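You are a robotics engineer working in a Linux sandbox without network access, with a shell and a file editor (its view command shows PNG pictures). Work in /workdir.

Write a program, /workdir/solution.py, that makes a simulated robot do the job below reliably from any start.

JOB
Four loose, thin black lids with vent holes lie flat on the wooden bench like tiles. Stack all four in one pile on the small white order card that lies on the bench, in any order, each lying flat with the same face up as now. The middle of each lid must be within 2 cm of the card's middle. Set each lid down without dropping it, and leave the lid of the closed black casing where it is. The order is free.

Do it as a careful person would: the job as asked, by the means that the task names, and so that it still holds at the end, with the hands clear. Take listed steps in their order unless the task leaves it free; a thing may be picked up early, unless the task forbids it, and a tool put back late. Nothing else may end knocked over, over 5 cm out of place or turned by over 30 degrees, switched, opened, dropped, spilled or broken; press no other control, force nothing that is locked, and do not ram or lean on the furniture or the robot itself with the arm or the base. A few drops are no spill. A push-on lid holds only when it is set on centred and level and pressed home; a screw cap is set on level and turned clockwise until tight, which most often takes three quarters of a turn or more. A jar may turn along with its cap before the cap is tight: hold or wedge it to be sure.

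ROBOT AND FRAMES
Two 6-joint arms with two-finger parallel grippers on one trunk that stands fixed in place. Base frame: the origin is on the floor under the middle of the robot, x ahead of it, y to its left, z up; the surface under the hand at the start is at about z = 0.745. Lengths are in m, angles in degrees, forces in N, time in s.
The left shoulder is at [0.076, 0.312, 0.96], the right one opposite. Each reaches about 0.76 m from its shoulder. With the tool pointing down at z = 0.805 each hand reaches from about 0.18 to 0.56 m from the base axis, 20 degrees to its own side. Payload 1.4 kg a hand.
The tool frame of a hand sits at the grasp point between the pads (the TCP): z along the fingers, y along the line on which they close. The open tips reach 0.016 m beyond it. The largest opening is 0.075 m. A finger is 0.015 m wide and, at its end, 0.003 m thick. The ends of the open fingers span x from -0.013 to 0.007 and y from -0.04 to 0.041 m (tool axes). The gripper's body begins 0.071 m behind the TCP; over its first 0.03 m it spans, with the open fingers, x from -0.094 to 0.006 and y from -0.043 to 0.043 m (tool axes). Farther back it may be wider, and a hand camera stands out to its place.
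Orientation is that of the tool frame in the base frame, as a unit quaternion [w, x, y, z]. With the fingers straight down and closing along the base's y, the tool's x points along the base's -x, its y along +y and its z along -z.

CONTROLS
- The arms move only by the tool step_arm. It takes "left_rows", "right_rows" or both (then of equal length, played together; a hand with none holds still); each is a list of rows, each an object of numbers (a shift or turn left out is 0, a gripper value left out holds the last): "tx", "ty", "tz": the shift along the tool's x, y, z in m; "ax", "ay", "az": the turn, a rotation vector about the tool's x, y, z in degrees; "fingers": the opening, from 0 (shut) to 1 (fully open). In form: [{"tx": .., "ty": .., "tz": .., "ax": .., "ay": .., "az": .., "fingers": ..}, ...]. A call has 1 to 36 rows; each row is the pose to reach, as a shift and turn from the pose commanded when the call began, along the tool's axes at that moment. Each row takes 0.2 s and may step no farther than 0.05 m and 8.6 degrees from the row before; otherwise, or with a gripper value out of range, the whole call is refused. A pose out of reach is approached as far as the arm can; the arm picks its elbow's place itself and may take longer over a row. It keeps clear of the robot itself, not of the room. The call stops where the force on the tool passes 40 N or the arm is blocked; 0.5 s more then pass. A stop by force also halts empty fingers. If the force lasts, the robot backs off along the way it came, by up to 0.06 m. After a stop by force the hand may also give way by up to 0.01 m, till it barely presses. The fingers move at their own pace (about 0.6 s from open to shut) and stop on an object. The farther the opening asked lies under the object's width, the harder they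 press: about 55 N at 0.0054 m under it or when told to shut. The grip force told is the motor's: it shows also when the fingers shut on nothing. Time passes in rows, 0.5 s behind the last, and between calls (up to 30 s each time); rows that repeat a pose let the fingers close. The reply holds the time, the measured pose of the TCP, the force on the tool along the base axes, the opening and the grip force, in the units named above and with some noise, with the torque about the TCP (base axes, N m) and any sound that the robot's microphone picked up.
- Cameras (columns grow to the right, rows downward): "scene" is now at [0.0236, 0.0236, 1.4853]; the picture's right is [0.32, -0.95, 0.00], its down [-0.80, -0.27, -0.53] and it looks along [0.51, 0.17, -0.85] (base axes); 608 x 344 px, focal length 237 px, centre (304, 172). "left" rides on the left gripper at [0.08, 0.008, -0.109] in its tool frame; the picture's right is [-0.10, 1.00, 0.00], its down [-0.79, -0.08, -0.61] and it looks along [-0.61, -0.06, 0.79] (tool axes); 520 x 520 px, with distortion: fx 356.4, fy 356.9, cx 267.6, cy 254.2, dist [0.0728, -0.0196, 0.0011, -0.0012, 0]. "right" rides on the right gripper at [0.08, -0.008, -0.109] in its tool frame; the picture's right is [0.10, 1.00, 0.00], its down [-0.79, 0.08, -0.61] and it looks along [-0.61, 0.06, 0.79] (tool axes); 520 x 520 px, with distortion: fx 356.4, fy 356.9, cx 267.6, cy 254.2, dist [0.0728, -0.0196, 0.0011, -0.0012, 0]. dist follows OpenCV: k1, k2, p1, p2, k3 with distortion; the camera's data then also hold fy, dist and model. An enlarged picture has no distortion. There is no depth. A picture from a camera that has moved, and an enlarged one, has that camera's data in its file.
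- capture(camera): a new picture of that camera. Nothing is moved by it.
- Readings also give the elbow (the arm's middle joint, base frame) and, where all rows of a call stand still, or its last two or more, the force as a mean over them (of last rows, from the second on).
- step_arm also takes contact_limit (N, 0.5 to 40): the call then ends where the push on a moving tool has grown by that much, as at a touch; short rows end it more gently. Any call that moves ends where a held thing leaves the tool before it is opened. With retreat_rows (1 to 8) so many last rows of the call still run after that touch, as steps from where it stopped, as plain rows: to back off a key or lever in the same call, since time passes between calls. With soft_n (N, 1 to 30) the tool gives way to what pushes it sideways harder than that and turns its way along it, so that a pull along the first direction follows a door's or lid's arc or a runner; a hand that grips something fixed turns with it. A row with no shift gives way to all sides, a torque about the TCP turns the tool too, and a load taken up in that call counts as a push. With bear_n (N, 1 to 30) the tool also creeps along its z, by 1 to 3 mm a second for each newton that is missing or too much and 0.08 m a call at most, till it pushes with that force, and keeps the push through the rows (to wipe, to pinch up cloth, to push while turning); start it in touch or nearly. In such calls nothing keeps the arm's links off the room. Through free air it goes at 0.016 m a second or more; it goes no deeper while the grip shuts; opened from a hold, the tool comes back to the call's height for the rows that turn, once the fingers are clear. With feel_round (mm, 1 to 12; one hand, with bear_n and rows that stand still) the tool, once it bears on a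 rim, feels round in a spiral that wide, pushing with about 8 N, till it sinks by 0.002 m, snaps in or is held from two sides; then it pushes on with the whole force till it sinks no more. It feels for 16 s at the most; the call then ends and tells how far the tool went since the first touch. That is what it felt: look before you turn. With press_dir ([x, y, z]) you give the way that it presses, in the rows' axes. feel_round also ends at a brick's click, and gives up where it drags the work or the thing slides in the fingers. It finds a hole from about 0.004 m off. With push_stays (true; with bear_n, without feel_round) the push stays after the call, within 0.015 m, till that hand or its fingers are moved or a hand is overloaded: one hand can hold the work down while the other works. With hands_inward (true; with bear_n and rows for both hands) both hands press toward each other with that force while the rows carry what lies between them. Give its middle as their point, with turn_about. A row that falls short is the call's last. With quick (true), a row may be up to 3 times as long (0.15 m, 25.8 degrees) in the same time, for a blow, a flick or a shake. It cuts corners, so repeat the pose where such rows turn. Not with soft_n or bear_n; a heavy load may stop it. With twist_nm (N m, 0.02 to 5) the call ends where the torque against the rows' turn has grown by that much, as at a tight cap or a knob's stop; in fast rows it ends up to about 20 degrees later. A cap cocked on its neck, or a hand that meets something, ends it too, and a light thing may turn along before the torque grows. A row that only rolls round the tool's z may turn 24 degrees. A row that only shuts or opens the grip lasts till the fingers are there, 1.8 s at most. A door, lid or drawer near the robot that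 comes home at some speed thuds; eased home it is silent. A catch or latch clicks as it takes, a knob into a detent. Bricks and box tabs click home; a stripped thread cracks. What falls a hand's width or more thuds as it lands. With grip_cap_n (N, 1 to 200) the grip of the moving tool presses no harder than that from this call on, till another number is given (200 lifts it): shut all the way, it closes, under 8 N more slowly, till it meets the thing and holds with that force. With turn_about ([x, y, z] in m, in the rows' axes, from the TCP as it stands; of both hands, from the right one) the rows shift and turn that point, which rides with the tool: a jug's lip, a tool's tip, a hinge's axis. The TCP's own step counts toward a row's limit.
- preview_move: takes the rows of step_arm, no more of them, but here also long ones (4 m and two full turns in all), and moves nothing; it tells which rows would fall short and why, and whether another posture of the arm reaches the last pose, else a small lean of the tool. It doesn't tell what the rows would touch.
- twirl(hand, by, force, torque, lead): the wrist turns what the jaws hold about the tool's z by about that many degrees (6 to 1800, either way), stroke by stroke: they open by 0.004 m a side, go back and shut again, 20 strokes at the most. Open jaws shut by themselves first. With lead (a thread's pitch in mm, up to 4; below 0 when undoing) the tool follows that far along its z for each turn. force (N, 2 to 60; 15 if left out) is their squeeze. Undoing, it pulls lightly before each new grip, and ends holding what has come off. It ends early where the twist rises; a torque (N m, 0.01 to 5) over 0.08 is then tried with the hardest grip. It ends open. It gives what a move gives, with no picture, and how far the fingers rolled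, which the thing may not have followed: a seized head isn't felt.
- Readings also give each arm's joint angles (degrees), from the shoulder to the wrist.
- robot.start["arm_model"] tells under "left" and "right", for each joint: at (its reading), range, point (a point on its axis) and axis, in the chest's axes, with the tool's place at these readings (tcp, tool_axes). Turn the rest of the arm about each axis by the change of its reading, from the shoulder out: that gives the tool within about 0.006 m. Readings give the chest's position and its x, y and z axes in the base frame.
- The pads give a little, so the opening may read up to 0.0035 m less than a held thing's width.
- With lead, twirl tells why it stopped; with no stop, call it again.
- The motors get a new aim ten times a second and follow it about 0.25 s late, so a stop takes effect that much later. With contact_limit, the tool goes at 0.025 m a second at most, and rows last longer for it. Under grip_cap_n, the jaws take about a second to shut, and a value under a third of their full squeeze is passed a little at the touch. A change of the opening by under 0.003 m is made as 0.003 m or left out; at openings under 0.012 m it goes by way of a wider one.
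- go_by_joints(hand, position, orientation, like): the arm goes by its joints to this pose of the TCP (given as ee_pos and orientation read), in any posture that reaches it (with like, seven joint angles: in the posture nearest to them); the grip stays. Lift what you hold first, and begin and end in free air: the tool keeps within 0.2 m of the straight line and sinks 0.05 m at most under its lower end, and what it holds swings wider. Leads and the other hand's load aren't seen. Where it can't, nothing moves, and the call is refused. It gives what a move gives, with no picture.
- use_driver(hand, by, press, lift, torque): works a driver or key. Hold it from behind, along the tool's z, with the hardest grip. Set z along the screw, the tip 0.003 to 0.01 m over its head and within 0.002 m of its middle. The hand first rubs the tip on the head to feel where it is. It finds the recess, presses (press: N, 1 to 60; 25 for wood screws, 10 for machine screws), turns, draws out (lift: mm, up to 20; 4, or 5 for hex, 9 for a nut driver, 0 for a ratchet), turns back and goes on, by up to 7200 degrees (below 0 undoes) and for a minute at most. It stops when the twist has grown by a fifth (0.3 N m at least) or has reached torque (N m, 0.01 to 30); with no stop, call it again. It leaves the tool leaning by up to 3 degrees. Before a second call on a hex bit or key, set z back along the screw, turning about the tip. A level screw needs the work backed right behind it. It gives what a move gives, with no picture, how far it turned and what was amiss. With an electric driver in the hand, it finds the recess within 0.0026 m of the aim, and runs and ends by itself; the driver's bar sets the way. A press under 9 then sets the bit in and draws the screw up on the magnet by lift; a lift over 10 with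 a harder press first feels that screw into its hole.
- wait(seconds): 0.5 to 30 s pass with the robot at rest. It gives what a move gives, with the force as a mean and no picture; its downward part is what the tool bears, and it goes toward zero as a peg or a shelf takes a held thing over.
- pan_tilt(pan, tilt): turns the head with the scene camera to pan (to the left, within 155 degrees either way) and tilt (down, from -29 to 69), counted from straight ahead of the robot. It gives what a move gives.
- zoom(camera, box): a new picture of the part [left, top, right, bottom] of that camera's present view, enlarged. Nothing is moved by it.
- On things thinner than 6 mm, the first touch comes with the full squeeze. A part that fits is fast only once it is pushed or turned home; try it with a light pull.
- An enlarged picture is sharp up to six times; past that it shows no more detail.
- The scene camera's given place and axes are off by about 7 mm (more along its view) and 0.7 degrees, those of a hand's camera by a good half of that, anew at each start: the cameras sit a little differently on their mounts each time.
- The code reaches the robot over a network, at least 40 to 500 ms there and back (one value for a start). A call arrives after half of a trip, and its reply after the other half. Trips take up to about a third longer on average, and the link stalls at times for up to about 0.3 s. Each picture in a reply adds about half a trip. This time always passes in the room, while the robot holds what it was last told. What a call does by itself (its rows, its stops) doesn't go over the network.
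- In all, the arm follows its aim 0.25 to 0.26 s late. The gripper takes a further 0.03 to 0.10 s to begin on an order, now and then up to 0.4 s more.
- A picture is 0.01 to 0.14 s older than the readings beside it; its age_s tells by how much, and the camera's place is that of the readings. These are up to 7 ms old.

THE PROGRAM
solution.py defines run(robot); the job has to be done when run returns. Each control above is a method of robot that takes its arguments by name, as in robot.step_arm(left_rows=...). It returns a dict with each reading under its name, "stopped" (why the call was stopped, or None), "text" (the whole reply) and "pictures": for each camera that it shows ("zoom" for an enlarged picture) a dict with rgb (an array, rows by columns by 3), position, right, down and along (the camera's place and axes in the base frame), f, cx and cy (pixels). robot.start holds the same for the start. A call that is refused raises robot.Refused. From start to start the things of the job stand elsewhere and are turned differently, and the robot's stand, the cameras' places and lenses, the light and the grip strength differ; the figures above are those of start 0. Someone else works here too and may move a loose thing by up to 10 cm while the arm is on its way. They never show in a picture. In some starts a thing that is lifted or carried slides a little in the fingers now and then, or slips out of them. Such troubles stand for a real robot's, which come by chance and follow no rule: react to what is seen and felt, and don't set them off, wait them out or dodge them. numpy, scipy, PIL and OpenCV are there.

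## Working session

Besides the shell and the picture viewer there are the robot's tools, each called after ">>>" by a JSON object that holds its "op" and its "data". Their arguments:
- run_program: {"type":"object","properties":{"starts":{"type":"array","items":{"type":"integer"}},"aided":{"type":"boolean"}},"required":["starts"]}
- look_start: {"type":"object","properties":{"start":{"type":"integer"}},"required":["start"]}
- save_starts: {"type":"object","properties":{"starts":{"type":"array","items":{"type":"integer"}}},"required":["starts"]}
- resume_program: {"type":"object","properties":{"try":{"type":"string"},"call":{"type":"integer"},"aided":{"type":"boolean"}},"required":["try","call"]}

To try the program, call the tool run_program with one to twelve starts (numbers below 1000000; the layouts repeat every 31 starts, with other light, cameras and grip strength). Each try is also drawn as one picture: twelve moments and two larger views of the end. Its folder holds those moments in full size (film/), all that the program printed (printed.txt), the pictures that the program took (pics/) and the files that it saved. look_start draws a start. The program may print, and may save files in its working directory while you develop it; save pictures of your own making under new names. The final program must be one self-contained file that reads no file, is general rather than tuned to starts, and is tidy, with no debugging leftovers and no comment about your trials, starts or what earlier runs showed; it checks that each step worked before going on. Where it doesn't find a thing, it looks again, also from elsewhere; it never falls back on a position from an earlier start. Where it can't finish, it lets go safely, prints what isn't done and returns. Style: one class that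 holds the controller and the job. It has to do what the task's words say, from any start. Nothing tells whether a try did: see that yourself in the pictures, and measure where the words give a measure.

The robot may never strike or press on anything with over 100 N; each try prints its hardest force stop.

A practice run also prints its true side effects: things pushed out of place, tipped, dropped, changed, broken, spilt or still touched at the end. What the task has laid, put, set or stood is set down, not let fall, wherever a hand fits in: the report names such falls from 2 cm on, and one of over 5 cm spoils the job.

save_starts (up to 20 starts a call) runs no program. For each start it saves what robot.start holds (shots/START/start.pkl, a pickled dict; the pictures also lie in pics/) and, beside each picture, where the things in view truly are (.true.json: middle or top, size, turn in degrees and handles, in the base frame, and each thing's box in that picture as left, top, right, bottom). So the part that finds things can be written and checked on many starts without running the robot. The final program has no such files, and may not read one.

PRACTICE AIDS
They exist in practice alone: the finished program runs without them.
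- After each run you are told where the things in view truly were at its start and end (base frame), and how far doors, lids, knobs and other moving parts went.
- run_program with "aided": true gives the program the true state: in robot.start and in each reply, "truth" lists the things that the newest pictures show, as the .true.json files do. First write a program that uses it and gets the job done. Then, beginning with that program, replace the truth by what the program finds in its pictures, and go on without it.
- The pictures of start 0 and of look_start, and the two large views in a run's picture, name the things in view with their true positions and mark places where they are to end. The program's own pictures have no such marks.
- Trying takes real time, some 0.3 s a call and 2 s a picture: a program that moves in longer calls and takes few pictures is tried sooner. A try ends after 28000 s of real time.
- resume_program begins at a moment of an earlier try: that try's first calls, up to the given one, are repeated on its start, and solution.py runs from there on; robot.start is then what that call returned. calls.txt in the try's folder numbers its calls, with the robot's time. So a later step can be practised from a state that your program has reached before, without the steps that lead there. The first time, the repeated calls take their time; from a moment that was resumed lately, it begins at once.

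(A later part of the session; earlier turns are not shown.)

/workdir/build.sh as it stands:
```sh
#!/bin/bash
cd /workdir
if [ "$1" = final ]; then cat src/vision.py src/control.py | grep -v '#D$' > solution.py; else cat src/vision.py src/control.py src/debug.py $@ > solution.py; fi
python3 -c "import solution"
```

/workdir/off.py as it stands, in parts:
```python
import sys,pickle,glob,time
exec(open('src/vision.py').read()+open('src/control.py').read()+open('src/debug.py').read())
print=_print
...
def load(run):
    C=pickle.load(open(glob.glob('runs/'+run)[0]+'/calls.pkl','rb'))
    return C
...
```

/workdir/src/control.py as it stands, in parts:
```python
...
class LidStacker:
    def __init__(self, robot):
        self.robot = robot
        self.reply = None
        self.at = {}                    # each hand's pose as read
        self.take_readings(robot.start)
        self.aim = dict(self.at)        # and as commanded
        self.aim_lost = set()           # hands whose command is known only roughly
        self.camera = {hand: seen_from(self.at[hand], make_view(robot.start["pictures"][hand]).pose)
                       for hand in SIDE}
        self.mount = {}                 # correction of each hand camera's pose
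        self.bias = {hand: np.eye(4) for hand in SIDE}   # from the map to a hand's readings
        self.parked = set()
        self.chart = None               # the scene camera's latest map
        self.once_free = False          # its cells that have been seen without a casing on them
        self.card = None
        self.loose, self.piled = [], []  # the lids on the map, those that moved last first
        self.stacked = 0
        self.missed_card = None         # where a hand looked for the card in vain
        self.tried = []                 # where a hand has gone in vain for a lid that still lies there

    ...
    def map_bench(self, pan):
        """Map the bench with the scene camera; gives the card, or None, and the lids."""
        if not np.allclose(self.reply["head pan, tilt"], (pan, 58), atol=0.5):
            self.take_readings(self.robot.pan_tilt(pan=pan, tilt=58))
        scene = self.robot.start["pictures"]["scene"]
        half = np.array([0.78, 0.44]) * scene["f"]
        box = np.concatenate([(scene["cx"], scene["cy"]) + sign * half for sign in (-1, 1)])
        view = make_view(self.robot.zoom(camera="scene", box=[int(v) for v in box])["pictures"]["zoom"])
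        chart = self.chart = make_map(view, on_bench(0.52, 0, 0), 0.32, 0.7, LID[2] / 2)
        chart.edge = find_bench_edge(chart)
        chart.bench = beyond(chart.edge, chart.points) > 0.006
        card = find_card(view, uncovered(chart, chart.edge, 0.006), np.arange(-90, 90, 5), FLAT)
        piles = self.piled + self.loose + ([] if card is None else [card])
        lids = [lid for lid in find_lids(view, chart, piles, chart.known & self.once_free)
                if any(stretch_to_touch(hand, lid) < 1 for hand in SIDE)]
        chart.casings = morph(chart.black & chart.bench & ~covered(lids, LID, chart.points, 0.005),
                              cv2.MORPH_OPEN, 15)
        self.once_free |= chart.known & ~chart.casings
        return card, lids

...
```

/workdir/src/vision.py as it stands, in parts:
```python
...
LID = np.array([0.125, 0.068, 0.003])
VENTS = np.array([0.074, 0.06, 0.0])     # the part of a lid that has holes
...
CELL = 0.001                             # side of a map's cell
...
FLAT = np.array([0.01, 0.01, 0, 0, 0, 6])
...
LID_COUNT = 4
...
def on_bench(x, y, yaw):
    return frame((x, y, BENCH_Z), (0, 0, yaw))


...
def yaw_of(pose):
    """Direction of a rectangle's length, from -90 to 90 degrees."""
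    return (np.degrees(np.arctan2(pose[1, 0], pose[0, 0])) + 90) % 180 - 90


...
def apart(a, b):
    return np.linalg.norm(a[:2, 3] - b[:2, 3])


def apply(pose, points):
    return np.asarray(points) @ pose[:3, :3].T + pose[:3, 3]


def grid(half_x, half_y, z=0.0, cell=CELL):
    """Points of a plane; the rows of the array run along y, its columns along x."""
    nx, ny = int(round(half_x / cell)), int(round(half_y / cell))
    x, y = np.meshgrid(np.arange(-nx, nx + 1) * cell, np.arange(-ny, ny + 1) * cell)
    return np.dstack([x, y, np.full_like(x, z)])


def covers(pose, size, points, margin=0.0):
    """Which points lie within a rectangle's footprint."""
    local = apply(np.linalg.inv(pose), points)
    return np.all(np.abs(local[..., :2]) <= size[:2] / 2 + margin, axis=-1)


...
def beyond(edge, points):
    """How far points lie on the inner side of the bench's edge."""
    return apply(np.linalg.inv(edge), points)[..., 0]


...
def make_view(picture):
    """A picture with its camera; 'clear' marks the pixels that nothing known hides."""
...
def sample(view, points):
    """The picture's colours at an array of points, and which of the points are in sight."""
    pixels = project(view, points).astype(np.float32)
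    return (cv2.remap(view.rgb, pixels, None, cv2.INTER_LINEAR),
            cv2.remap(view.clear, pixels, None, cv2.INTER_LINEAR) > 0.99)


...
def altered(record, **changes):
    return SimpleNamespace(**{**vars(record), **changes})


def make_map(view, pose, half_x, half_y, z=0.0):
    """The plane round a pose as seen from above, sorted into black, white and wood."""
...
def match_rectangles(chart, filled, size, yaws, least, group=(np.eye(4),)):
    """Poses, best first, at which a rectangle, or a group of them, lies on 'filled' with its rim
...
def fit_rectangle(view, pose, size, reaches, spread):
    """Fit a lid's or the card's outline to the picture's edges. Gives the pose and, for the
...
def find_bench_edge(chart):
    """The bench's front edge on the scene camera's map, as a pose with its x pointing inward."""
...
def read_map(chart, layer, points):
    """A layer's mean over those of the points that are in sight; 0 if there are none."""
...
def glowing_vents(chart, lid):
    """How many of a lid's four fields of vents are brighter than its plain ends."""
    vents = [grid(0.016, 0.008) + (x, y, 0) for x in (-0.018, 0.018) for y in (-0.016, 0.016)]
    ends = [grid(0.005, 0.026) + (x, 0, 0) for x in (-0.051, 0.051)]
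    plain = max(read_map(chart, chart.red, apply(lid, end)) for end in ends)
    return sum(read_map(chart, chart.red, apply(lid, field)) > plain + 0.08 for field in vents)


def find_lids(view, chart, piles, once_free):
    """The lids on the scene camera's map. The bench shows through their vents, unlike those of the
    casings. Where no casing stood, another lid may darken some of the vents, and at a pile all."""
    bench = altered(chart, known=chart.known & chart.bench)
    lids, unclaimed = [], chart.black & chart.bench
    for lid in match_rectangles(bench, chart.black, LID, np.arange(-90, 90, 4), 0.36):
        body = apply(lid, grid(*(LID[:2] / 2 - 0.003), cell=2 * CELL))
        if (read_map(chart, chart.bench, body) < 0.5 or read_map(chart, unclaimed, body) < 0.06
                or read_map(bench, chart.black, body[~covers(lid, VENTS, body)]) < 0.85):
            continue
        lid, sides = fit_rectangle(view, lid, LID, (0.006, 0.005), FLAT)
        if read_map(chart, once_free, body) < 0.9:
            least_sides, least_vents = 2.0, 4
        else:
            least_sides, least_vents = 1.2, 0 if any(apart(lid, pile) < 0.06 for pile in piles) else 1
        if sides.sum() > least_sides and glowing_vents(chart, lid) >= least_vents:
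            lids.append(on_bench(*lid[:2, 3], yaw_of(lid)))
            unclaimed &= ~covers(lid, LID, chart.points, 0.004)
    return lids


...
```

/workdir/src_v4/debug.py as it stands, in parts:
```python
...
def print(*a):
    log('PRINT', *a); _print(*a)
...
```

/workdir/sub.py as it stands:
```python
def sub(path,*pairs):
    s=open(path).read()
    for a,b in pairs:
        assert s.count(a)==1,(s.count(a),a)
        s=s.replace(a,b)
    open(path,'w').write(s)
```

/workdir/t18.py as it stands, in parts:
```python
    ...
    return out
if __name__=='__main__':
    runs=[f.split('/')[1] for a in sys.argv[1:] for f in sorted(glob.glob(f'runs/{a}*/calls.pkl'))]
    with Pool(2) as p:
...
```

View /workdir/runs/021_start160/film.png

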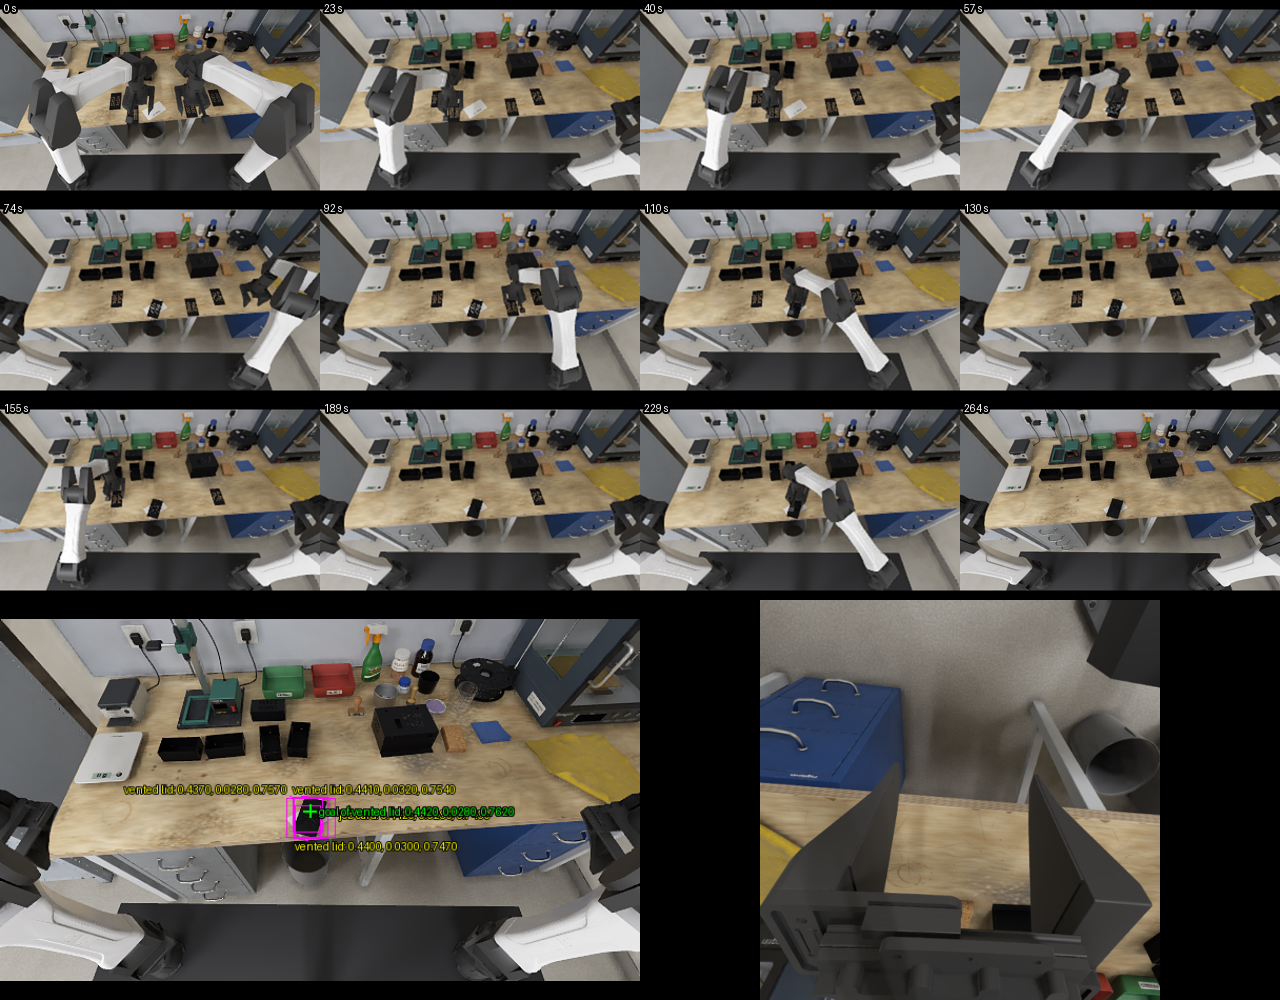

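```bash
cd /workdir && cat runs/021_start160/pics/005_zoom.json; echo; cat > t19.py <<'E'
# replay surveys from the saved pictures of final builds
import sys,glob,json
from PIL import Image
exec(open('src/vision.py').read());exec(open('src/control.py').read())
def log(*a): pass
def fmt(p): return None if p is None else '(%d %d %d)'%(p[0,3]*1e3,p[1,3]*1e3,yaw_of(p))
def loadpic(f):
    d=json.load(open(f[:-4]+'.json'));d['rgb']=np.array(Image.open(f).convert('RGB'));return d
def replay(run):
    cv2.setNumThreads(1)
    class R:
        start={'pictures':{'scene':loadpic(run+'/pics/000_scene.png')}}
        def zoom(s,**k): return {'pictures':{'zoom':loadpic(s.f)}}
    s=LidStacker.__new__(LidStacker);s.robot=R();s.once_free=False;s.piled=[];s.loose=[];s.reply={'head pan, tilt':(0,58)}
    out=[]
    for f in sorted(glob.glob(run+'/pics/*_zoom.png')):
        s.robot.f=f
        card,lids=s.map_bench(0);s.loose=lids
        out.append((f,card,lids))
    return out
if __name__=='__main__':
    from multiprocessing import Pool
    runs=[r for a in sys.argv[1:] for r in sorted(glob.glob(f'runs/{a}*'))]
    with Pool(2) as p:
        for r,o in zip(runs,p.imap(replay,runs)):
            if len(runs)==1:
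                for f,c,l in o: print(f[-12:],fmt(c),[fmt(a) for a in l])
            else: print(r,[(len(l) if c is not None else -len(l)) for f,c,l in o],flush=True)
E
python3 t19.py 021_start160
```

```text
{"position": [0.028, -0.0001, 1.4838], "right": [-0.0014, -1.0, 0.0], "down": [-0.8479, 0.0012, -0.5302], "along": [0.5302, -0.0007, -0.8479], "f": 390.3, "cx": 304.7, "cy": 172.7, "age_s": 0.044}
005_zoom.png (431 26 -55) ['(514 -355 6)', '(500 263 5)', '(441 -188 5)', '(400 150 4)']
055_zoom.png (431 26 -54) ['(514 -355 6)', '(500 262 5)', '(442 -188 5)']
105_zoom.png (431 26 -54) ['(430 27 -15)', '(514 -355 6)', '(500 262 5)']
147_zoom.png (431 26 -54) ['(431 28 -15)', '(514 -355 6)']
187_zoom.png (430 26 -54) ['(431 29 -15)']
190_zoom.png (430 27 -54) ['(430 29 -15)']
192_zoom.png (431 26 -54) ['(432 28 -15)']
194_zoom.png (430 27 -54) ['(431 29 -15)']
```

```bash
cd /workdir && cat > t20.py <<'E'
__name__='x'
exec(open('t19.py').read())
ims=[]
for r in sys.argv[1:]:
    f,x,y=r.split(':');c=on_bench(float(x),float(y),0)
    v=make_view(loadpic(f));m=make_map(v,on_bench(.52,0,0),.32,.7,.0015);m.edge=find_bench_edge(m);m.bench=beyond(m.edge,m.points)>.006
    b=altered(m,known=m.known&m.bench)
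    for th in (.6,.5,.4,.36,.3,.2,.1):
        L=[l for l in match_rectangles(b,m.black,LID,np.arange(-90,90,4),th) if apart(l,c)<.05]
        if L: break
    for lid in L:
            body=apply(lid, grid(*(LID[:2] / 2 - 0.003), cell=2 * CELL))
            l2,sides=fit_rectangle(v, lid, LID, (0.006, 0.005), FLAT)
            print(th,fmt(lid),'bench %.2f body %.2f'%(read_map(m,m.bench,body),read_map(b,m.black,body[~covers(lid,VENTS,body)])),fmt(l2),sides,glowing_vents(m,l2))
    u=np.round((c[:2,3]-(.2,-.7))*1000).astype(int);sl=np.s_[u[1]-110:u[1]+110,u[0]-110:u[0]+110]
    mi=np.zeros(m.black.shape+(3,),np.uint8)+128;mi[m.black]=0;mi[m.white]=255;mi[m.wood]=(60,140,200);mi[~m.bench]//=2
    ims+=[sample(v,m.points)[0][...,::-1].astype(np.uint8)[sl],mi[sl]]
cv2.imwrite('pics/a.png',cv2.resize(np.hstack(ims),None,fx=2.5,fy=2.5,interpolation=cv2.INTER_NEAREST))
E
python3 t20.py runs/021_start160/pics/055_zoom.png:.431:.026
```

```text
0.6 (430 28 -14) bench 1.00 body 0.85 (431 26 -14) [1.         0.         0.38983051 0.98305085] 4
```

View /workdir/pics/a.png

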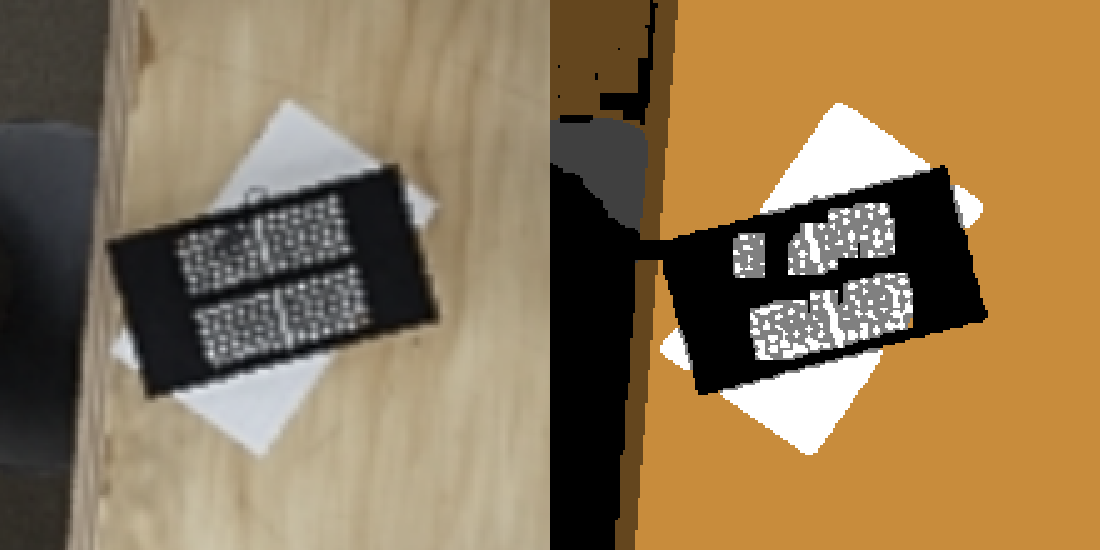

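```bash
cd /workdir && cp -r src src_v5 && ls runs | cut -c1-3 | uniq -c | tr '\n' ' ' && nproc && (time python3 t18.py 01 020 > /tmp/before.txt) 2>&1 | grep real; wc -l /tmp/before.txt
```

```text
      1 002       1 003       1 004       4 005       1 006       1 007       4 008      10 009      10 010      12 011      12 012      12 013       8 014       8 015      10 016       1 017       6 018      12 019       3 020      12 021 2
Still running in the background as job /tmp/bash_jobs.1000/f5882716e692 (pid 6372).
```

```bash
cd /workdir && cat /tmp/before.txt; grep -n "LID\[:2\] / 2 - 0.003" src/*.py; grep -n "def footprint" -A3 src/*.py
```

```text
013_start68:4 new [] lost ['(808 505 -87)'] 
013_start68:44 new [] lost ['(808 505 -87)', '(806 528 -86)', '(762 525 -85)'] 
013_start68:87 new [] lost ['(807 505 -87)', '(762 525 -85)', '(788 555 4)'] 
013_start68:121 new [] lost ['(806 528 -86)', '(807 505 -87)', '(762 525 -85)'] 
013_start68:156 new [] lost ['(806 528 -86)', '(807 505 -86)', '(762 525 -85)'] 
013_start68:157 new [] lost ['(806 528 -86)', '(762 525 -85)', '(807 505 -87)'] 
013_start68:158 new [] lost ['(806 528 -86)', '(808 505 -87)', '(762 525 -85)'] 
013_start68:159 new [] lost ['(806 528 -86)', '(762 525 -85)', '(808 505 -86)'] 
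013_start68:160 new [] lost ['(808 505 -86)', '(762 525 -85)', '(788 555 4)'] 
013_start72:118 new ['(449 26 -46)'] lost ['(453 13 -45)'] 
019_start132:4 new ['(387 158 -2)'] lost [] 
019_start132:46 new ['(387 158 -1)'] lost [] 
019_start132:82 new ['(387 158 -1)'] lost [] 
019_start135:41 new ['(359 33 -0)'] lost [] 
src/vision.py:378:        body = apply(lid, grid(*(LID[:2] / 2 - 0.003), cell=2 * CELL))
src/control.py:68:def footprint(place, margin):
src/control.py-69-    return apply(place, grid(*(LID[:2] / 2 + margin), cell=2 * CELL))
src/control.py-70-
src/control.py-71-
```

```bash
cd /workdir && grep -n "LID\[:2\] / 2 - 0.00" src/*.py; grep -n "def survey" -A28 src/control.py
```

```text
src/vision.py:378:        body = apply(lid, grid(*(LID[:2] / 2 - 0.003), cell=2 * CELL))
245:    def survey(self):
246-        """Find the card and the lids; the head looks from other angles while one is missing."""
247-        for hand in SIDE:
248-            self.park(hand)
249-        for pan in (0, 20, -20, 0):
250-            card, lids = self.map_bench(pan)
251-            if card is None and self.card is not None and any(apart(lid, self.card) < ON_PILE for lid in lids):
252-                card = self.card        # wholly hidden under the pile
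253-            log('survey', pan, fmt(card), [fmt(l) for l in lids])  #D
254-            if card is None:
255-                continue
256-            middle = frame((0.001 * self.stacked, 0, 0)) @ card     # a pile's height shifts it on the map
257-            piled = [lid for lid in lids if apart(lid, middle) <= ON_PILE]
258-            loose = [lid for lid in lids if apart(lid, middle) > ON_PILE]
259-            if loose or piled and self.stacked >= LID_COUNT:
260-                break
261-        if card is None:
262-            raise RuntimeError("the card is not to be seen")
263-        before = self.loose + self.piled
264-        self.card, self.piled = card, piled
265-        self.loose = sorted(loose, key=lambda lid: next(
266-            (k for k, old in enumerate(before) if apart(lid, old) < 0.005), -1))
267-        self.stacked = max(min(self.stacked, LID_COUNT - len(loose)), 1) if piled else 0
268-        self.tried = [place for place in self.tried if any(apart(lid, place) < UNMOVED for lid in loose)]
269-
270-    def look(self, hand):
271-        """A picture of the hand's camera, with the gripper marked as hiding."""
272-        view = make_view(self.robot.capture(camera=hand)["pictures"][hand])
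273-        self.at[hand] = view.pose @ np.linalg.inv(self.camera[hand])
```

```bash
cd /workdir && python3 - <<'E'
from sub import sub
sub('src/vision.py',('''        if (read_map(chart, chart.bench, body) < 0.5 or read_map(chart, unclaimed, body) < 0.06
                or read_map(bench, chart.black, body[~covers(lid, VENTS, body)]) < 0.85):''',
'''        ends = body[covers(lid, LID, body, -0.0045) & ~covers(lid, VENTS, body)]
        if (read_map(chart, chart.bench, body) < 0.5 or read_map(chart, unclaimed, body) < 0.06
                or read_map(bench, chart.black, ends) < 0.88):'''))
sub('src/control.py',('''            if loose or piled and self.stacked >= LID_COUNT:
                break
''','''            stacked = max(min(self.stacked, LID_COUNT - len(loose)), 1) if piled else 0
            if len(loose) + stacked >= LID_COUNT:
                break
'''),('''        self.card, self.piled = card, piled
''','''        self.card, self.piled, self.stacked = card, piled, stacked
'''),('''        self.stacked = max(min(self.stacked, LID_COUNT - len(loose)), 1) if piled else 0
''',''))
E
python3 t19.py 021_start160; python3 t19.py 021; (timeout 520 python3 t18.py 013 014 015 016 019 > /tmp/after.txt); cat /tmp/after.txt
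```

```text
005_zoom.png (431 26 -55) ['(514 -355 6)', '(500 263 5)', '(441 -188 5)', '(400 150 4)']
055_zoom.png (431 26 -54) ['(514 -355 6)', '(500 262 5)', '(442 -188 5)', '(431 26 -14)']
105_zoom.png (431 26 -54) ['(430 27 -15)', '(514 -355 6)', '(500 262 5)']
147_zoom.png (431 26 -54) ['(431 28 -15)', '(514 -355 6)']
187_zoom.png (430 26 -54) ['(431 29 -15)']
190_zoom.png (430 27 -54) ['(430 29 -15)']
192_zoom.png (431 26 -54) ['(432 28 -15)']
194_zoom.png (430 27 -54) ['(431 29 -15)']
runs/021_start142 [4, 4, 3, 2, 1]
runs/021_start143 [4, 4, 3, 2, 1]
runs/021_start155 [4, 4, 3, 2, 1]
runs/021_start156 [4, 4, 3, 2, 1]
runs/021_start157 [4, 4, 3, 2, 1]
runs/021_start158 [4, 4, 3, 2, 1]
runs/021_start160 [4, 4, 3, 2, 1, 1, 1, 1]
runs/021_start161 [4, 4, 3, 2, 1]
runs/021_start162 [4, 4, 3, 2, 1]
runs/021_start163 [4, 4, 3, 3, 2, 1]
runs/021_start164 [4, 4, 3, 2, 1]
runs/021_start165 [4, 4, 3, 2, 1]
013_start68:4 new [] lost ['(808 505 -87)'] 
013_start68:44 new [] lost ['(808 505 -87)', '(806 528 -86)', '(762 525 -85)'] 
013_start68:87 new [] lost ['(807 505 -87)', '(762 525 -85)', '(788 555 4)'] 
013_start68:121 new [] lost ['(806 528 -86)', '(807 505 -87)', '(762 525 -85)'] 
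013_start68:156 new [] lost ['(806 528 -86)', '(807 505 -86)', '(762 525 -85)'] 
013_start68:157 new [] lost ['(806 528 -86)', '(762 525 -85)', '(807 505 -87)'] 
013_start68:158 new [] lost ['(806 528 -86)', '(808 505 -87)', '(762 525 -85)'] 
013_start68:159 new [] lost ['(806 528 -86)', '(762 525 -85)', '(808 505 -86)'] 
013_start68:160 new [] lost ['(808 505 -86)', '(762 525 -85)', '(788 555 4)'] 
013_start72:118 new ['(449 26 -46)'] lost ['(453 13 -45)'] 
019_start132:4 new ['(387 158 -2)'] lost [] 
019_start132:46 new ['(387 158 -1)'] lost [] 
019_start132:82 new ['(387 158 -1)'] lost [] 
019_start135:41 new ['(359 33 -0)'] lost [] 
```

```bash
cd /workdir && cat src/drop.py && bash build.sh src/drop.py && tail -5 solution.py
```

```text
MAX_ROUNDS=16
_carry=LidStacker.carry
def carry(self,hand,held,start,end):
    if not hasattr(self,'plan'):
        rng=np.random.default_rng(int(abs(self.robot.start['left_ee_pos'][0]*1e4+self.robot.start['pictures']['scene']['f']*1e3)))
        self.plan=[int(rng.choice([2,3,3])),float(rng.choice([.014,.018,.022,.026,.03,.035,.04]))]
    if self.plan and self.stacked==self.plan[0] and apart(end,self.card)<.01:
        d=self.plan[1];self.plan=None
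        way=seen_from(start,end);part=1-d/apart(start,end)
        at=start@frame(way[:3,3]*part,turn_of(way)*part)
        _carry(self,hand,held,start,at)
        self.set_fingers(hand,OPENING)
        raise RuntimeError('TEST DROP on %d at %.3f'%(self.stacked,d))
    _carry(self,hand,held,start,end)
LidStacker.carry=carry
        _carry(self,hand,held,start,at)
        self.set_fingers(hand,OPENING)
        raise RuntimeError('TEST DROP on %d at %.3f'%(self.stacked,d))
    _carry(self,hand,held,start,end)
LidStacker.carry=carry
```

>>> {"op": "run_program", "data": {"starts": [166,167,168,170,172,173]}}

```text
start 166: the program ran to its end; ended at 374 s after 261 calls; force stops 0; side effects: none; picture: runs/022_start166/film.png
truly, at the start (base frame, m): vented lid middle [0.461, 0.234, 0.747], turned -94.0 degrees; job card middle [0.354, 0.026, 0.745], turned 81.0 degrees; vented lid middle [0.48, 0.092, 0.747], turned -94.0 degrees; vented lid middle [0.393, -0.16, 0.747], turned -94.0 degrees; vented lid middle [0.352, -0.308, 0.747], turned -94.0 degrees; prepared casing middle [0.697, 0.434, 0.768], turned -6.0 degrees; rough large casing middle [0.66, -0.341, 0.785], turned 89.0 degrees; top tool cabinet drawer middle [0.513, 0.502, 0.525], slid to 0.0 (shut 0.0, open 0.335); parts scale middle [0.709, 0.674, 0.754], turned -94.0 degrees; small casing middle [0.684, 0.029, 0.768], turned -103.0 degrees; prepared casing middle [0.692, 0.284, 0.768], turned -1.0 degrees
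truly, at the end (base frame, m): vented lid middle [0.357, 0.025, 0.757], turned -85.0 degrees; job card middle [0.354, 0.026, 0.745], turned 80.0 degrees; vented lid middle [0.354, 0.03, 0.747], turned -86.0 degrees; vented lid middle [0.347, 0.017, 0.75], turned -85.0 degrees; vented lid middle [0.352, 0.021, 0.754], turned -85.0 degrees
truly, parts that move: top tool cabinet drawer slides from 0 (shut) to 335 (open) mm: 0 at the start, 0 to 0 on the way, 0 at the end; parts scale tare button slides from 0 (shut) to 2 (open) mm: -0 at the start, -0 to -0 on the way, -0 at the end; press power switch turns from -12 (shut) to 12 (open) degrees: -12 at the start, -12 to -12 on the way, -12 at the end
Trouble: TEST DROP on 3 at 0.022.
All four lids are stacked on the card.

start 167: the program ran to its end; ended at 363 s after 211 calls; force stops 0; side effects: none; picture: runs/022_start167/film.png
truly, at the start (base frame, m): vented lid middle [0.532, 0.323, 0.747], turned -90.0 degrees; job card middle [0.411, 0.022, 0.745], turned -5.0 degrees; vented lid middle [0.547, 0.106, 0.747], turned -90.0 degrees; vented lid middle [0.403, -0.166, 0.747], turned -90.0 degrees; vented lid middle [0.501, -0.411, 0.747], turned -90.0 degrees; prepared casing middle [0.703, 0.414, 0.768], turned -2.0 degrees; rough large casing middle [0.714, -0.361, 0.785], turned 93.0 degrees; small casing middle [0.715, 0.009, 0.768], turned -99.0 degrees; parts scale middle [0.699, 0.654, 0.754], turned -90.0 degrees; top tool cabinet drawer middle [0.514, 0.47, 0.525], slid to 0.0 (shut 0.0, open 0.335)
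truly, at the end (base frame, m): vented lid middle [0.409, 0.016, 0.754], turned -129.0 degrees; job card middle [0.411, 0.022, 0.745], turned -4.0 degrees; vented lid middle [0.413, 0.02, 0.747], turned -130.0 degrees; vented lid middle [0.408, 0.017, 0.75], turned -130.0 degrees; vented lid middle [0.409, 0.023, 0.757], turned -129.0 degrees
truly, parts that move: top tool cabinet drawer slides from 0 (shut) to 335 (open) mm: 0 at the start, 0 to 0 on the way, 0 at the end; parts scale tare button slides from 0 (shut) to 2 (open) mm: -0 at the start, -0 to -0 on the way, -0 at the end; press power switch turns from -12 (shut) to 12 (open) degrees: -12 at the start, -12 to -12 on the way, -12 at the end; second tool cabinet drawer slides from 0 (shut) to 335 (open) mm: 0 at the start, 0 to 0 on the way, 0 at the end
Trouble: TEST DROP on 2 at 0.026.
All four lids are stacked on the card.

start 168: the program ran to its end; ended at 312 s after 238 calls; force stops 0; side effects: none; picture: runs/022_start168/film.png
truly, at the start (base frame, m): vented lid middle [0.525, 0.255, 0.747], turned -91.0 degrees; job card middle [0.458, 0.015, 0.745], turned -89.0 degrees; vented lid middle [0.515, 0.181, 0.747], turned -91.0 degrees; vented lid middle [0.425, -0.198, 0.747], turned -91.0 degrees; vented lid middle [0.385, -0.386, 0.747], turned -91.0 degrees; parts scale tare button middle [0.62, 0.638, 0.764], slid to -0.0 (shut 0.0, open 0.002); prepared casing middle [0.706, 0.45, 0.768], turned -3.0 degrees; parts scale middle [0.707, 0.691, 0.754], turned -91.0 degrees
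truly, at the end (base frame, m): vented lid middle [0.457, 0.016, 0.757], turned -90.0 degrees; job card middle [0.458, 0.015, 0.745], turned -89.0 degrees; vented lid middle [0.456, 0.019, 0.754], turned -90.0 degrees; vented lid middle [0.454, 0.015, 0.747], turned -91.0 degrees; vented lid middle [0.458, 0.017, 0.75], turned -90.0 degrees
truly, parts that move: parts scale tare button slides from 0 (shut) to 2 (open) mm: -0 at the start, -0 to -0 on the way, -0 at the end; top tool cabinet drawer slides from 0 (shut) to 335 (open) mm: 0 at the start, 0 to 0 on the way, 0 at the end; press power switch turns from -12 (shut) to 12 (open) degrees: -12 at the start, -12 to -12 on the way, -12 at the end
Trouble: TEST DROP on 3 at 0.018.
All four lids are stacked on the card.

start 170: the program ran to its end; ended at 498 s after 334 calls; force stops 0; side effects: none; picture: runs/022_start170/film.png
truly, at the start (base frame, m): vented lid middle [0.549, 0.26, 0.747], turned -96.0 degrees; job card middle [0.45, -0.05, 0.745], turned 126.0 degrees; vented lid middle [0.507, 0.065, 0.747], turned -96.0 degrees; vented lid middle [0.46, -0.197, 0.747], turned -96.0 degrees; vented lid middle [0.331, -0.447, 0.747], turned -96.0 degrees; rough large casing middle [0.642, -0.397, 0.785], turned 87.0 degrees; small casing middle [0.676, -0.028, 0.768], turned -105.0 degrees
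truly, at the end (base frame, m): vented lid middle [0.446, -0.052, 0.75], turned -96.0 degrees; job card middle [0.449, -0.053, 0.745], turned 125.0 degrees; vented lid middle [0.447, -0.052, 0.747], turned -96.0 degrees; vented lid middle [0.452, -0.049, 0.754], turned -97.0 degrees; vented lid middle [0.447, -0.054, 0.757], turned -96.0 degrees
truly, parts that move: parts scale tare button slides from 0 (shut) to 2 (open) mm: -0 at the start, -0 to -0 on the way, -0 at the end; top tool cabinet drawer slides from 0 (shut) to 335 (open) mm: 0 at the start, 0 to 0 on the way, 0 at the end; press power switch turns from -12 (shut) to 12 (open) degrees: -12 at the start, -12 to -12 on the way, -12 at the end; second tool cabinet drawer slides from 0 (shut) to 335 (open) mm: 0 at the start, 0 to 0 on the way, 0 at the end
Trouble: TEST DROP on 2 at 0.026.
All four lids are stacked on the card.

start 172: the program ran to its end; ended at 598 s after 397 calls; force stops 0; side effects: none; picture: runs/022_start172/film.png
truly, at the start (base frame, m): vented lid middle [0.492, 0.291, 0.747], turned -91.0 degrees; job card middle [0.367, 0.07, 0.745], turned 147.0 degrees; vented lid middle [0.368, 0.18, 0.747], turned -91.0 degrees; vented lid middle [0.457, -0.139, 0.747], turned -91.0 degrees; vented lid middle [0.353, -0.287, 0.747], turned -91.0 degrees; small casing middle [0.669, 0.06, 0.768], turned -100.0 degrees
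truly, at the end (base frame, m): vented lid middle [0.511, 0.014, 0.747], turned -87.0 degrees; job card middle [0.367, 0.07, 0.745], turned 147.0 degrees; vented lid middle [0.363, 0.072, 0.747], turned -87.0 degrees; vented lid middle [0.362, 0.04, 0.75], turned -84.0 degrees; vented lid middle [0.355, -0.052, 0.747], turned -87.0 degrees; parts scale tare button middle [0.572, 0.651, 0.764], slid to -0.0 (shut 0.0, open 0.002)
truly, parts that move: parts scale tare button slides from 0 (shut) to 2 (open) mm: -0 at the start, -0 to -0 on the way, -0 at the end; top tool cabinet drawer slides from 0 (shut) to 335 (open) mm: 0 at the start, 0 to 0 on the way, 0 at the end; press power switch turns from -12 (shut) to 12 (open) degrees: -12 at the start, -12 to -12 on the way, -12 at the end; second tool cabinet drawer slides from 0 (shut) to 335 (open) mm: 0 at the start, 0 to 0 on the way, 0 at the end
Trouble: TEST DROP on 3 at 0.022.
Trouble: no hand gets at the remaining lids.
Trouble: no hand gets at the remaining lids.
Trouble: no hand gets at the remaining lids.
Trouble: a lid is not where the hand camera saw it.
Not done: only 1 of the four lids are known to be stacked on the card.

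start 173: the program ran to its end; ended at 337 s after 245 calls; force stops 0; side effects: none; picture: runs/022_start173/film.png
truly, at the start (base frame, m): vented lid middle [0.515, 0.223, 0.747], turned -90.0 degrees; job card middle [0.466, 0.019, 0.745], turned 135.0 degrees; vented lid middle [0.462, 0.145, 0.747], turned -90.0 degrees; vented lid middle [0.494, -0.165, 0.747], turned -90.0 degrees; vented lid middle [0.474, -0.27, 0.747], turned -90.0 degrees; prepared casing middle [0.71, 0.449, 0.768], turned -2.0 degrees; rough large casing middle [0.722, -0.327, 0.785], turned 93.0 degrees; top tool cabinet drawer middle [0.521, 0.505, 0.525], slid to 0.0 (shut 0.0, open 0.335); parts scale middle [0.706, 0.689, 0.754], turned -90.0 degrees
truly, at the end (base frame, m): vented lid middle [0.462, 0.018, 0.757], turned -89.0 degrees; job card middle [0.466, 0.019, 0.745], turned 135.0 degrees; vented lid middle [0.467, 0.016, 0.754], turned -90.0 degrees; vented lid middle [0.465, 0.02, 0.75], turned -90.0 degrees
truly, parts that move: top tool cabinet drawer slides from 0 (shut) to 335 (open) mm: 0 at the start, 0 to 0 on the way, 0 at the end; parts scale tare button slides from 0 (shut) to 2 (open) mm: -0 at the start, -0 to -0 on the way, -0 at the end; press power switch turns from -12 (shut) to 12 (open) degrees: -12 at the start, -12 to -12 on the way, -12 at the end
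Trouble: TEST DROP on 3 at 0.026.
All four lids are stacked on the card.
```

```bash
cd /workdir && cat lg.sh; grep -E "survey|slide|Trouble|stack|aside|spot" runs/022_start172/log.txt | cut -c1-200 | tail -90
```

```text
#!/bin/bash
# lg.sh run [pattern] [from] [to]
awk -v a=${3:-0} -v b=${4:-9999} '{n=substr($1,2)+0; if(n>=a&&n<=b)print}' runs/$1/log.txt | grep -E "${2:-survey|TRANS|SLIDE|PRINT|CARD}" | cut -c1-${W:-170}
[4] survey 0 (360 77 -33) ['(483 296 -1)', '(452 -129 -0)', '(363 186 -1)', '(351 -275 -1)']
[10] spot 0 (12.4 -7.9 3.0 | -0.3 -3.5 1.3) (12.8 -8.8 1.6 | 0.3 -3.7 1.8) [1. 1. 1. 1.]
[44] survey 0 (360 77 -33) ['(483 296 -1)', '(452 -129 -0)', '(351 -275 -1)', '(358 78 3)']
[50] spot 0 (4.2 -15.8 1.8 | -1.5 1.3 -2.6) (6.1 -15.0 -1.8 | -1.1 1.9 -0.3) [1. 1. 1. 1.]
[82] survey 0 (360 77 -33) ['(358 76 3)', '(483 296 -1)', '(351 -275 -1)']
[86] spot 0 (14.1 -1.7 3.7 | -0.3 -3.6 1.4) (15.2 -1.6 1.0 | 1.6 -3.2 2.0) [1.   1.   1.   0.76]
[121] survey 0 (361 77 -33) ['(360 76 3)', '(351 -275 -1)']
[125] spot 0 (-4.6 -11.4 1.7 | -0.7 0.5 -2.5) (0.3 -11.8 -3.5 | -0.5 2.3 0.7) [1. 1. 1. 1.]
[143] PRINT Trouble: TEST DROP on 3 at 0.022.
[147] survey 0 (361 76 -33) ['(364 54 3)', '(359 77 3)']
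[149] spot 0 (17.3 -20.3 4.1 | -0.6 -3.5 1.4) (20.2 -24.8 -3.1 | 1.0 -7.4 2.3) [0.   1.   1.   0.05]
[149] spot 0.01 (5.3 -20.6 13.3 | -0.6 -3.5 1.4) (-0.0 -19.8 15.5 | 0.5 -5.3 1.7) [0.61 0.97 0.98 0.  ]
[170] survey 0 (361 77 -33) ['(369 -32 4)', '(360 63 3)', '(359 77 3)']
[174] spot 0 (-0.1 -18.6 5.7 | 1.7 0.9 1.0) (5.5 -15.0 -1.9 | -0.9 1.6 -0.0) [1. 1. 1. 1.]
[206] survey 0 (361 76 -33) ['(361 60 3)', '(359 77 3)']
[208] spot 0 (3.9 -19.7 15.9 | 0.5 -5.3 1.7) (2.2 -18.7 17.7 | -0.9 -5.6 1.2) [0.71 0.97 0.95 0.  ]
[231] survey 0 (361 76 -33) ['(367 -31 -2)', '(365 54 3)', '(359 77 3)']
[233] spot 0 (1.7 -16.1 5.8 | 1.6 1.2 -2.0) (5.7 -13.3 -2.6 | -1.4 1.5 0.1) [1. 1. 1. 1.]
[261] survey 0 (361 76 -33) ['(353 -42 2)', '(361 54 3)', '(359 77 3)']
[263] spot 0 (6.2 -22.6 18.1 | -0.9 -5.6 1.2) (12.8 -24.8 9.3 | -0.3 -10.9 3.6) [0.55 1.   0.93 0.07]
[263] spot 0 (-29.6 -23.4 14.6 | -0.9 -5.6 1.2) (-29.0 -28.5 -2.0 | -1.9 -4.0 1.4) [0.   0.48 0.56 0.  ]
[263] spot 0.01 (-5.8 -20.9 26.9 | -0.9 -5.6 1.2) (13.1 -24.9 9.0 | -0.4 -11.1 3.7) [0.52 1.   0.93 0.07]
[263] spot -0.01 (10.2 -22.5 8.5 | -1.1 -5.6 4.2) (12.0 -24.3 9.9 | -3.0 -10.0 3.1) [0.42 0.58 0.97 0.02]
[263] spot -0.01 (22.1 -24.2 9.7 | -0.9 -5.6 1.2) (13.8 -22.4 15.7 | -2.3 -3.7 1.2) [0.13 1.   1.   0.08]
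[263] spot -0.02 (16.3 -30.4 -0.8 | -0.9 -5.6 1.2) (21.0 -28.3 -3.6 | -8.8 -6.6 1.6) [0.45 0.   0.97 0.03]
[263] spot -0.02 (38.2 -29.9 1.4 | -0.9 -5.6 1.2) (35.8 -26.9 2.4 | -2.0 -5.1 1.7) [0.   1.   1.   0.02]
[288] survey 0 (361 77 -33) ['(504 23 3)', '(353 -42 2)', '(358 77 3)', '(359 64 4)']
[292] spot 0 (2.1 -16.7 3.6 | 0.7 1.4 1.0) (5.3 -14.8 -1.8 | -1.2 1.7 -0.0) [0.32 1.   1.   1.  ]
[324] survey 0 (361 77 -33) ['(504 23 3)', '(359 77 3)', '(359 63 3)']
[326] spot 0 (-3.8 -18.8 17.1 | -0.9 -5.6 1.2) (4.3 -18.4 14.3 | -1.4 -3.1 1.2) [0.77 0.9  1.   0.02]
[348] survey 0 (361 77 -33) ['(366 -33 5)', '(358 48 6)', '(504 23 3)', '(356 77 3)']
[348] PRINT Trouble: no hand gets at the remaining lids.
[349] survey 0 (361 76 -33) ['(366 -33 4)', '(359 48 6)', '(504 23 3)', '(356 78 3)']
[349] PRINT Trouble: no hand gets at the remaining lids.
[350] survey 0 (361 76 -33) ['(366 -33 5)', '(358 48 6)', '(504 23 3)', '(356 77 3)']
[350] PRINT Trouble: no hand gets at the remaining lids.
[351] survey 0 (361 76 -33) ['(366 -33 5)', '(358 48 6)', '(504 23 3)', '(356 77 3)']
[355] spot 0 (-0.8 -17.9 14.9 | -0.8 -3.3 1.6) (4.7 -20.3 9.7 | -1.1 -2.3 1.2) [0.81 1.   1.   0.03]
[363] PRINT Trouble: a lid is not where the hand camera saw it.
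[367] survey 0 (360 76 -33) ['(366 -33 4)', '(359 48 6)', '(504 23 3)', '(356 77 3)']
[369] spot 0 (-0.5 -14.9 3.6 | 0.7 1.3 1.0) (4.0 -14.0 -2.1 | -1.1 1.6 0.2) [1. 1. 1. 1.]
[397] survey 0 (360 76 -33) ['(358 48 6)', '(504 23 3)', '(351 -44 4)', '(356 77 3)']
[397] PRINT Not done: only 1 of the four lids are known to be stacked on the card.
```

View /workdir/runs/022_start172/film.png

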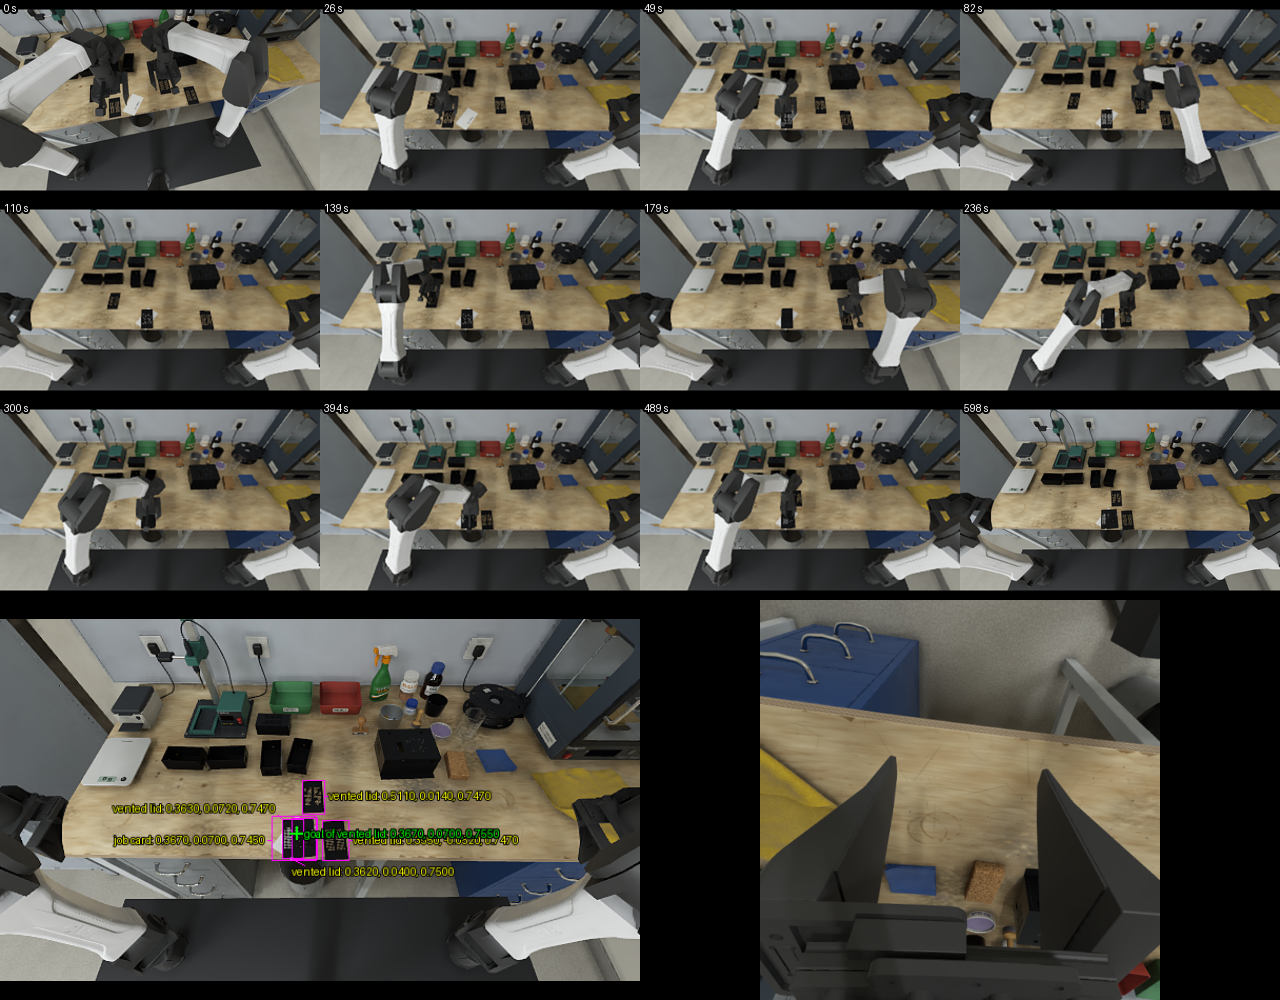

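```bash
cd /workdir && cat t14.py; grep -n "def free_spot" -A62 src/control.py
```

```text
# planner simulation on synthetic layouts
exec(open('off.py').read())
from multiprocessing import Pool
from collections import Counter
def log(*a): pass
pose=on_bench(.52,0,0);P=apply(pose,grid(.32,.7,.0015))
def sim(seed):
    rng=np.random.default_rng(seed);yaw=rng.uniform(-9,9)
    B=on_bench(rng.uniform(.25,.37),rng.uniform(-.09,.12),yaw)   # bench edge
    card=B@frame((rng.uniform(.08,.2),rng.uniform(-.05,.05),0),(0,0,rng.uniform(-90,90)));card=on_bench(*card[:2,3],yaw_of(card))
    lids=[]
    for (x0,x1,y0,y1) in ((.08,.31,.17,.33),(.07,.25,.06,.18),(.06,.2,-.23,-.1),(.05,.24,-.43,-.22)):
        for _ in range(200):
            l=B@frame((rng.uniform(x0,x1),rng.uniform(y0,y1),0))
            if not any(in_the_way(o,footprint(l,.001)) for o in lids) and not covers(card,CARD,footprint(l,.001)).any(): lids.append(l);break
    if len(lids)<4: return seed,'skip','',''
    first=fmt(card)+str([fmt(l) for l in lids])
    s=LidStacker.__new__(LidStacker);s.tried=[];s.card=card;s.loose=lids;s.piled=[];s.stacked=0
    d=beyond(B,P)
    s.chart=SimpleNamespace(pose=pose,eye=np.array([-.5,0,.74]),points=P,known=np.ones(P.shape[:2],bool),bench=d>.006,edge=B)
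    loc=apply(np.linalg.inv(B),P)
    s.chart.casings=(d>rng.uniform(.29,.34))&((loc[...,1]>0)|(np.abs(loc[...,1]+.33)<.12))&~covered(lids,LID,P,.005)
    acts=[]
    def drop(lid): s.loose=[l for l in s.loose if l is not lid]
    def stack(h,lid,pile): acts.append('k');drop(lid);s.piled=[pile];s.stacked+=1
    def mv(tag):
        def f(h,lid,spot): acts.append(tag);drop(lid);s.loose.insert(0,spot)
        return f
    s.stack,s.put_aside,s.slide=stack,mv('a'),mv('s')
    try:
        while s.loose and len(acts)<16:
            s.tried=[p for p in s.tried if any(apart(l,p)<UNMOVED for l in s.loose)];s.next_step()
    except RuntimeError as e: return seed,'FAIL',''.join(acts),first+' left '+str([fmt(l) for l in s.loose+s.piled])
    return seed,'ok' if not s.loose else 'LOOP',''.join(acts),first
if __name__=='__main__':
    with Pool(2) as p: R=p.map(sim,range(int(sys.argv[1]),int(sys.argv[2])) if len(sys.argv)==3 else list(map(int,sys.argv[1:])),1)
    print(Counter(r[1] for r in R),Counter(len(r[2]) for r in R))
    for r in R:
        if r[1] in('FAIL','LOOP') or len(r[2])>8: print(*r)
533:    def free_spot(self, lid, pile, sliding):
534-        """The nearest free spot at which a lid is easier to take to the pile, with the hand that
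535-        slides or carries it there; (None, None) if there is none."""
536-        points = self.chart.points
537-        things = [self.chart.casings, covers(self.card, CARD, points)]
538-        things += [covers(other, LID, points) for other in self.others(lid)]
539-        taken = np.any(things, axis=0)
540-        for spot in spots_round(lid, yaw_of(lid if sliding else pile)):
541-            if (read_map(self.chart, taken, footprint(spot, 0.018)) > 0.002
542-                    or read_map(self.chart, self.chart.bench, footprint(spot, 0)) < 0.9
543-                    or in_the_way(spot, footprint(pile, 0.02))):
544-                continue
545-            if sliding:
546-                hand = best_hand(lid, spot) or min(SIDE, key=lambda hand: stretch_to_touch(hand, lid))
547-                if (least_lean(hand, spot) <= MAX_LEAN - 10
548-                        and all(self.passes(lid, spot, thing, 0) for thing in things)):
549-                    return hand, spot
550-            elif best_hand(lid, spot) and best_hand(spot, pile):
551-                return best_hand(lid, spot), spot
552-        return None, None
553-
554-    def due_lids(self, pile, blocking):
555-        """The loose lids that may go next, the best first: none from under another, and while
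556-        some block the pile's place, only those and the ones that hem them in."""
557-        due = [lid for k, lid in enumerate(self.loose)
558-               if not covered(self.loose[:k], LID, footprint(lid, -0.004)).any()
559-               and (not blocking or covered(blocking, LID, footprint(lid, 0.012)).any())]
560-        return sorted(due, key=lambda lid: (self.setbacks(lid), all(other is not lid for other in blocking),
561-                                            not self.can_pinch(lid), apart(lid, pile)))
562-
563-    def next_step(self):
564-        """Stack one lid, or else move one to where it can be stacked from."""
565-        pile = (on_bench(*self.card[:2, 3], yaw_of(self.piled[0])) if self.piled
566-                else plan_pile(self.card, self.loose))
567-        if best_hand(pile) is None:
568-            raise RuntimeError("no hand reaches the card")
569-        blocking = [lid for lid in self.loose if in_the_way(lid, footprint(pile, 0.01))]
570-        for lid in self.due_lids(pile, blocking):
571-            by_pinch = best_hand(lid) and self.can_pinch(lid) == (self.setbacks(lid) % 2 == 0)
572-            self.tried.append(lid)
573-            if by_pinch:
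574-                if best_hand(lid, pile) and all(other is lid for other in blocking):
575-                    return self.stack(best_hand(lid, pile), lid, pile)
576-                hand, spot = self.free_spot(lid, pile, sliding=False)
577-                if hand:
578-                    return self.put_aside(hand, lid, spot)
579-            hand, spot = self.free_spot(lid, pile, sliding=True)
580-            if hand:
581-                return self.slide(hand, lid, spot)
582-        raise RuntimeError("no hand gets at the remaining lids")
583-
584-    def run(self):
585-        for rounds in range(MAX_ROUNDS + 3):        # the last rounds only let go and look
586-            try:
587-                self.let_go()
588-                self.survey()
589-                if not self.loose or rounds >= MAX_ROUNDS:
590-                    break
591-                self.next_step()
592-            except (RuntimeError, self.robot.Refused) as trouble:
593-                print(f"Trouble: {trouble}.")
594-        if self.stacked == LID_COUNT and not self.loose:
595-            print("All four lids are stacked on the card.")
```

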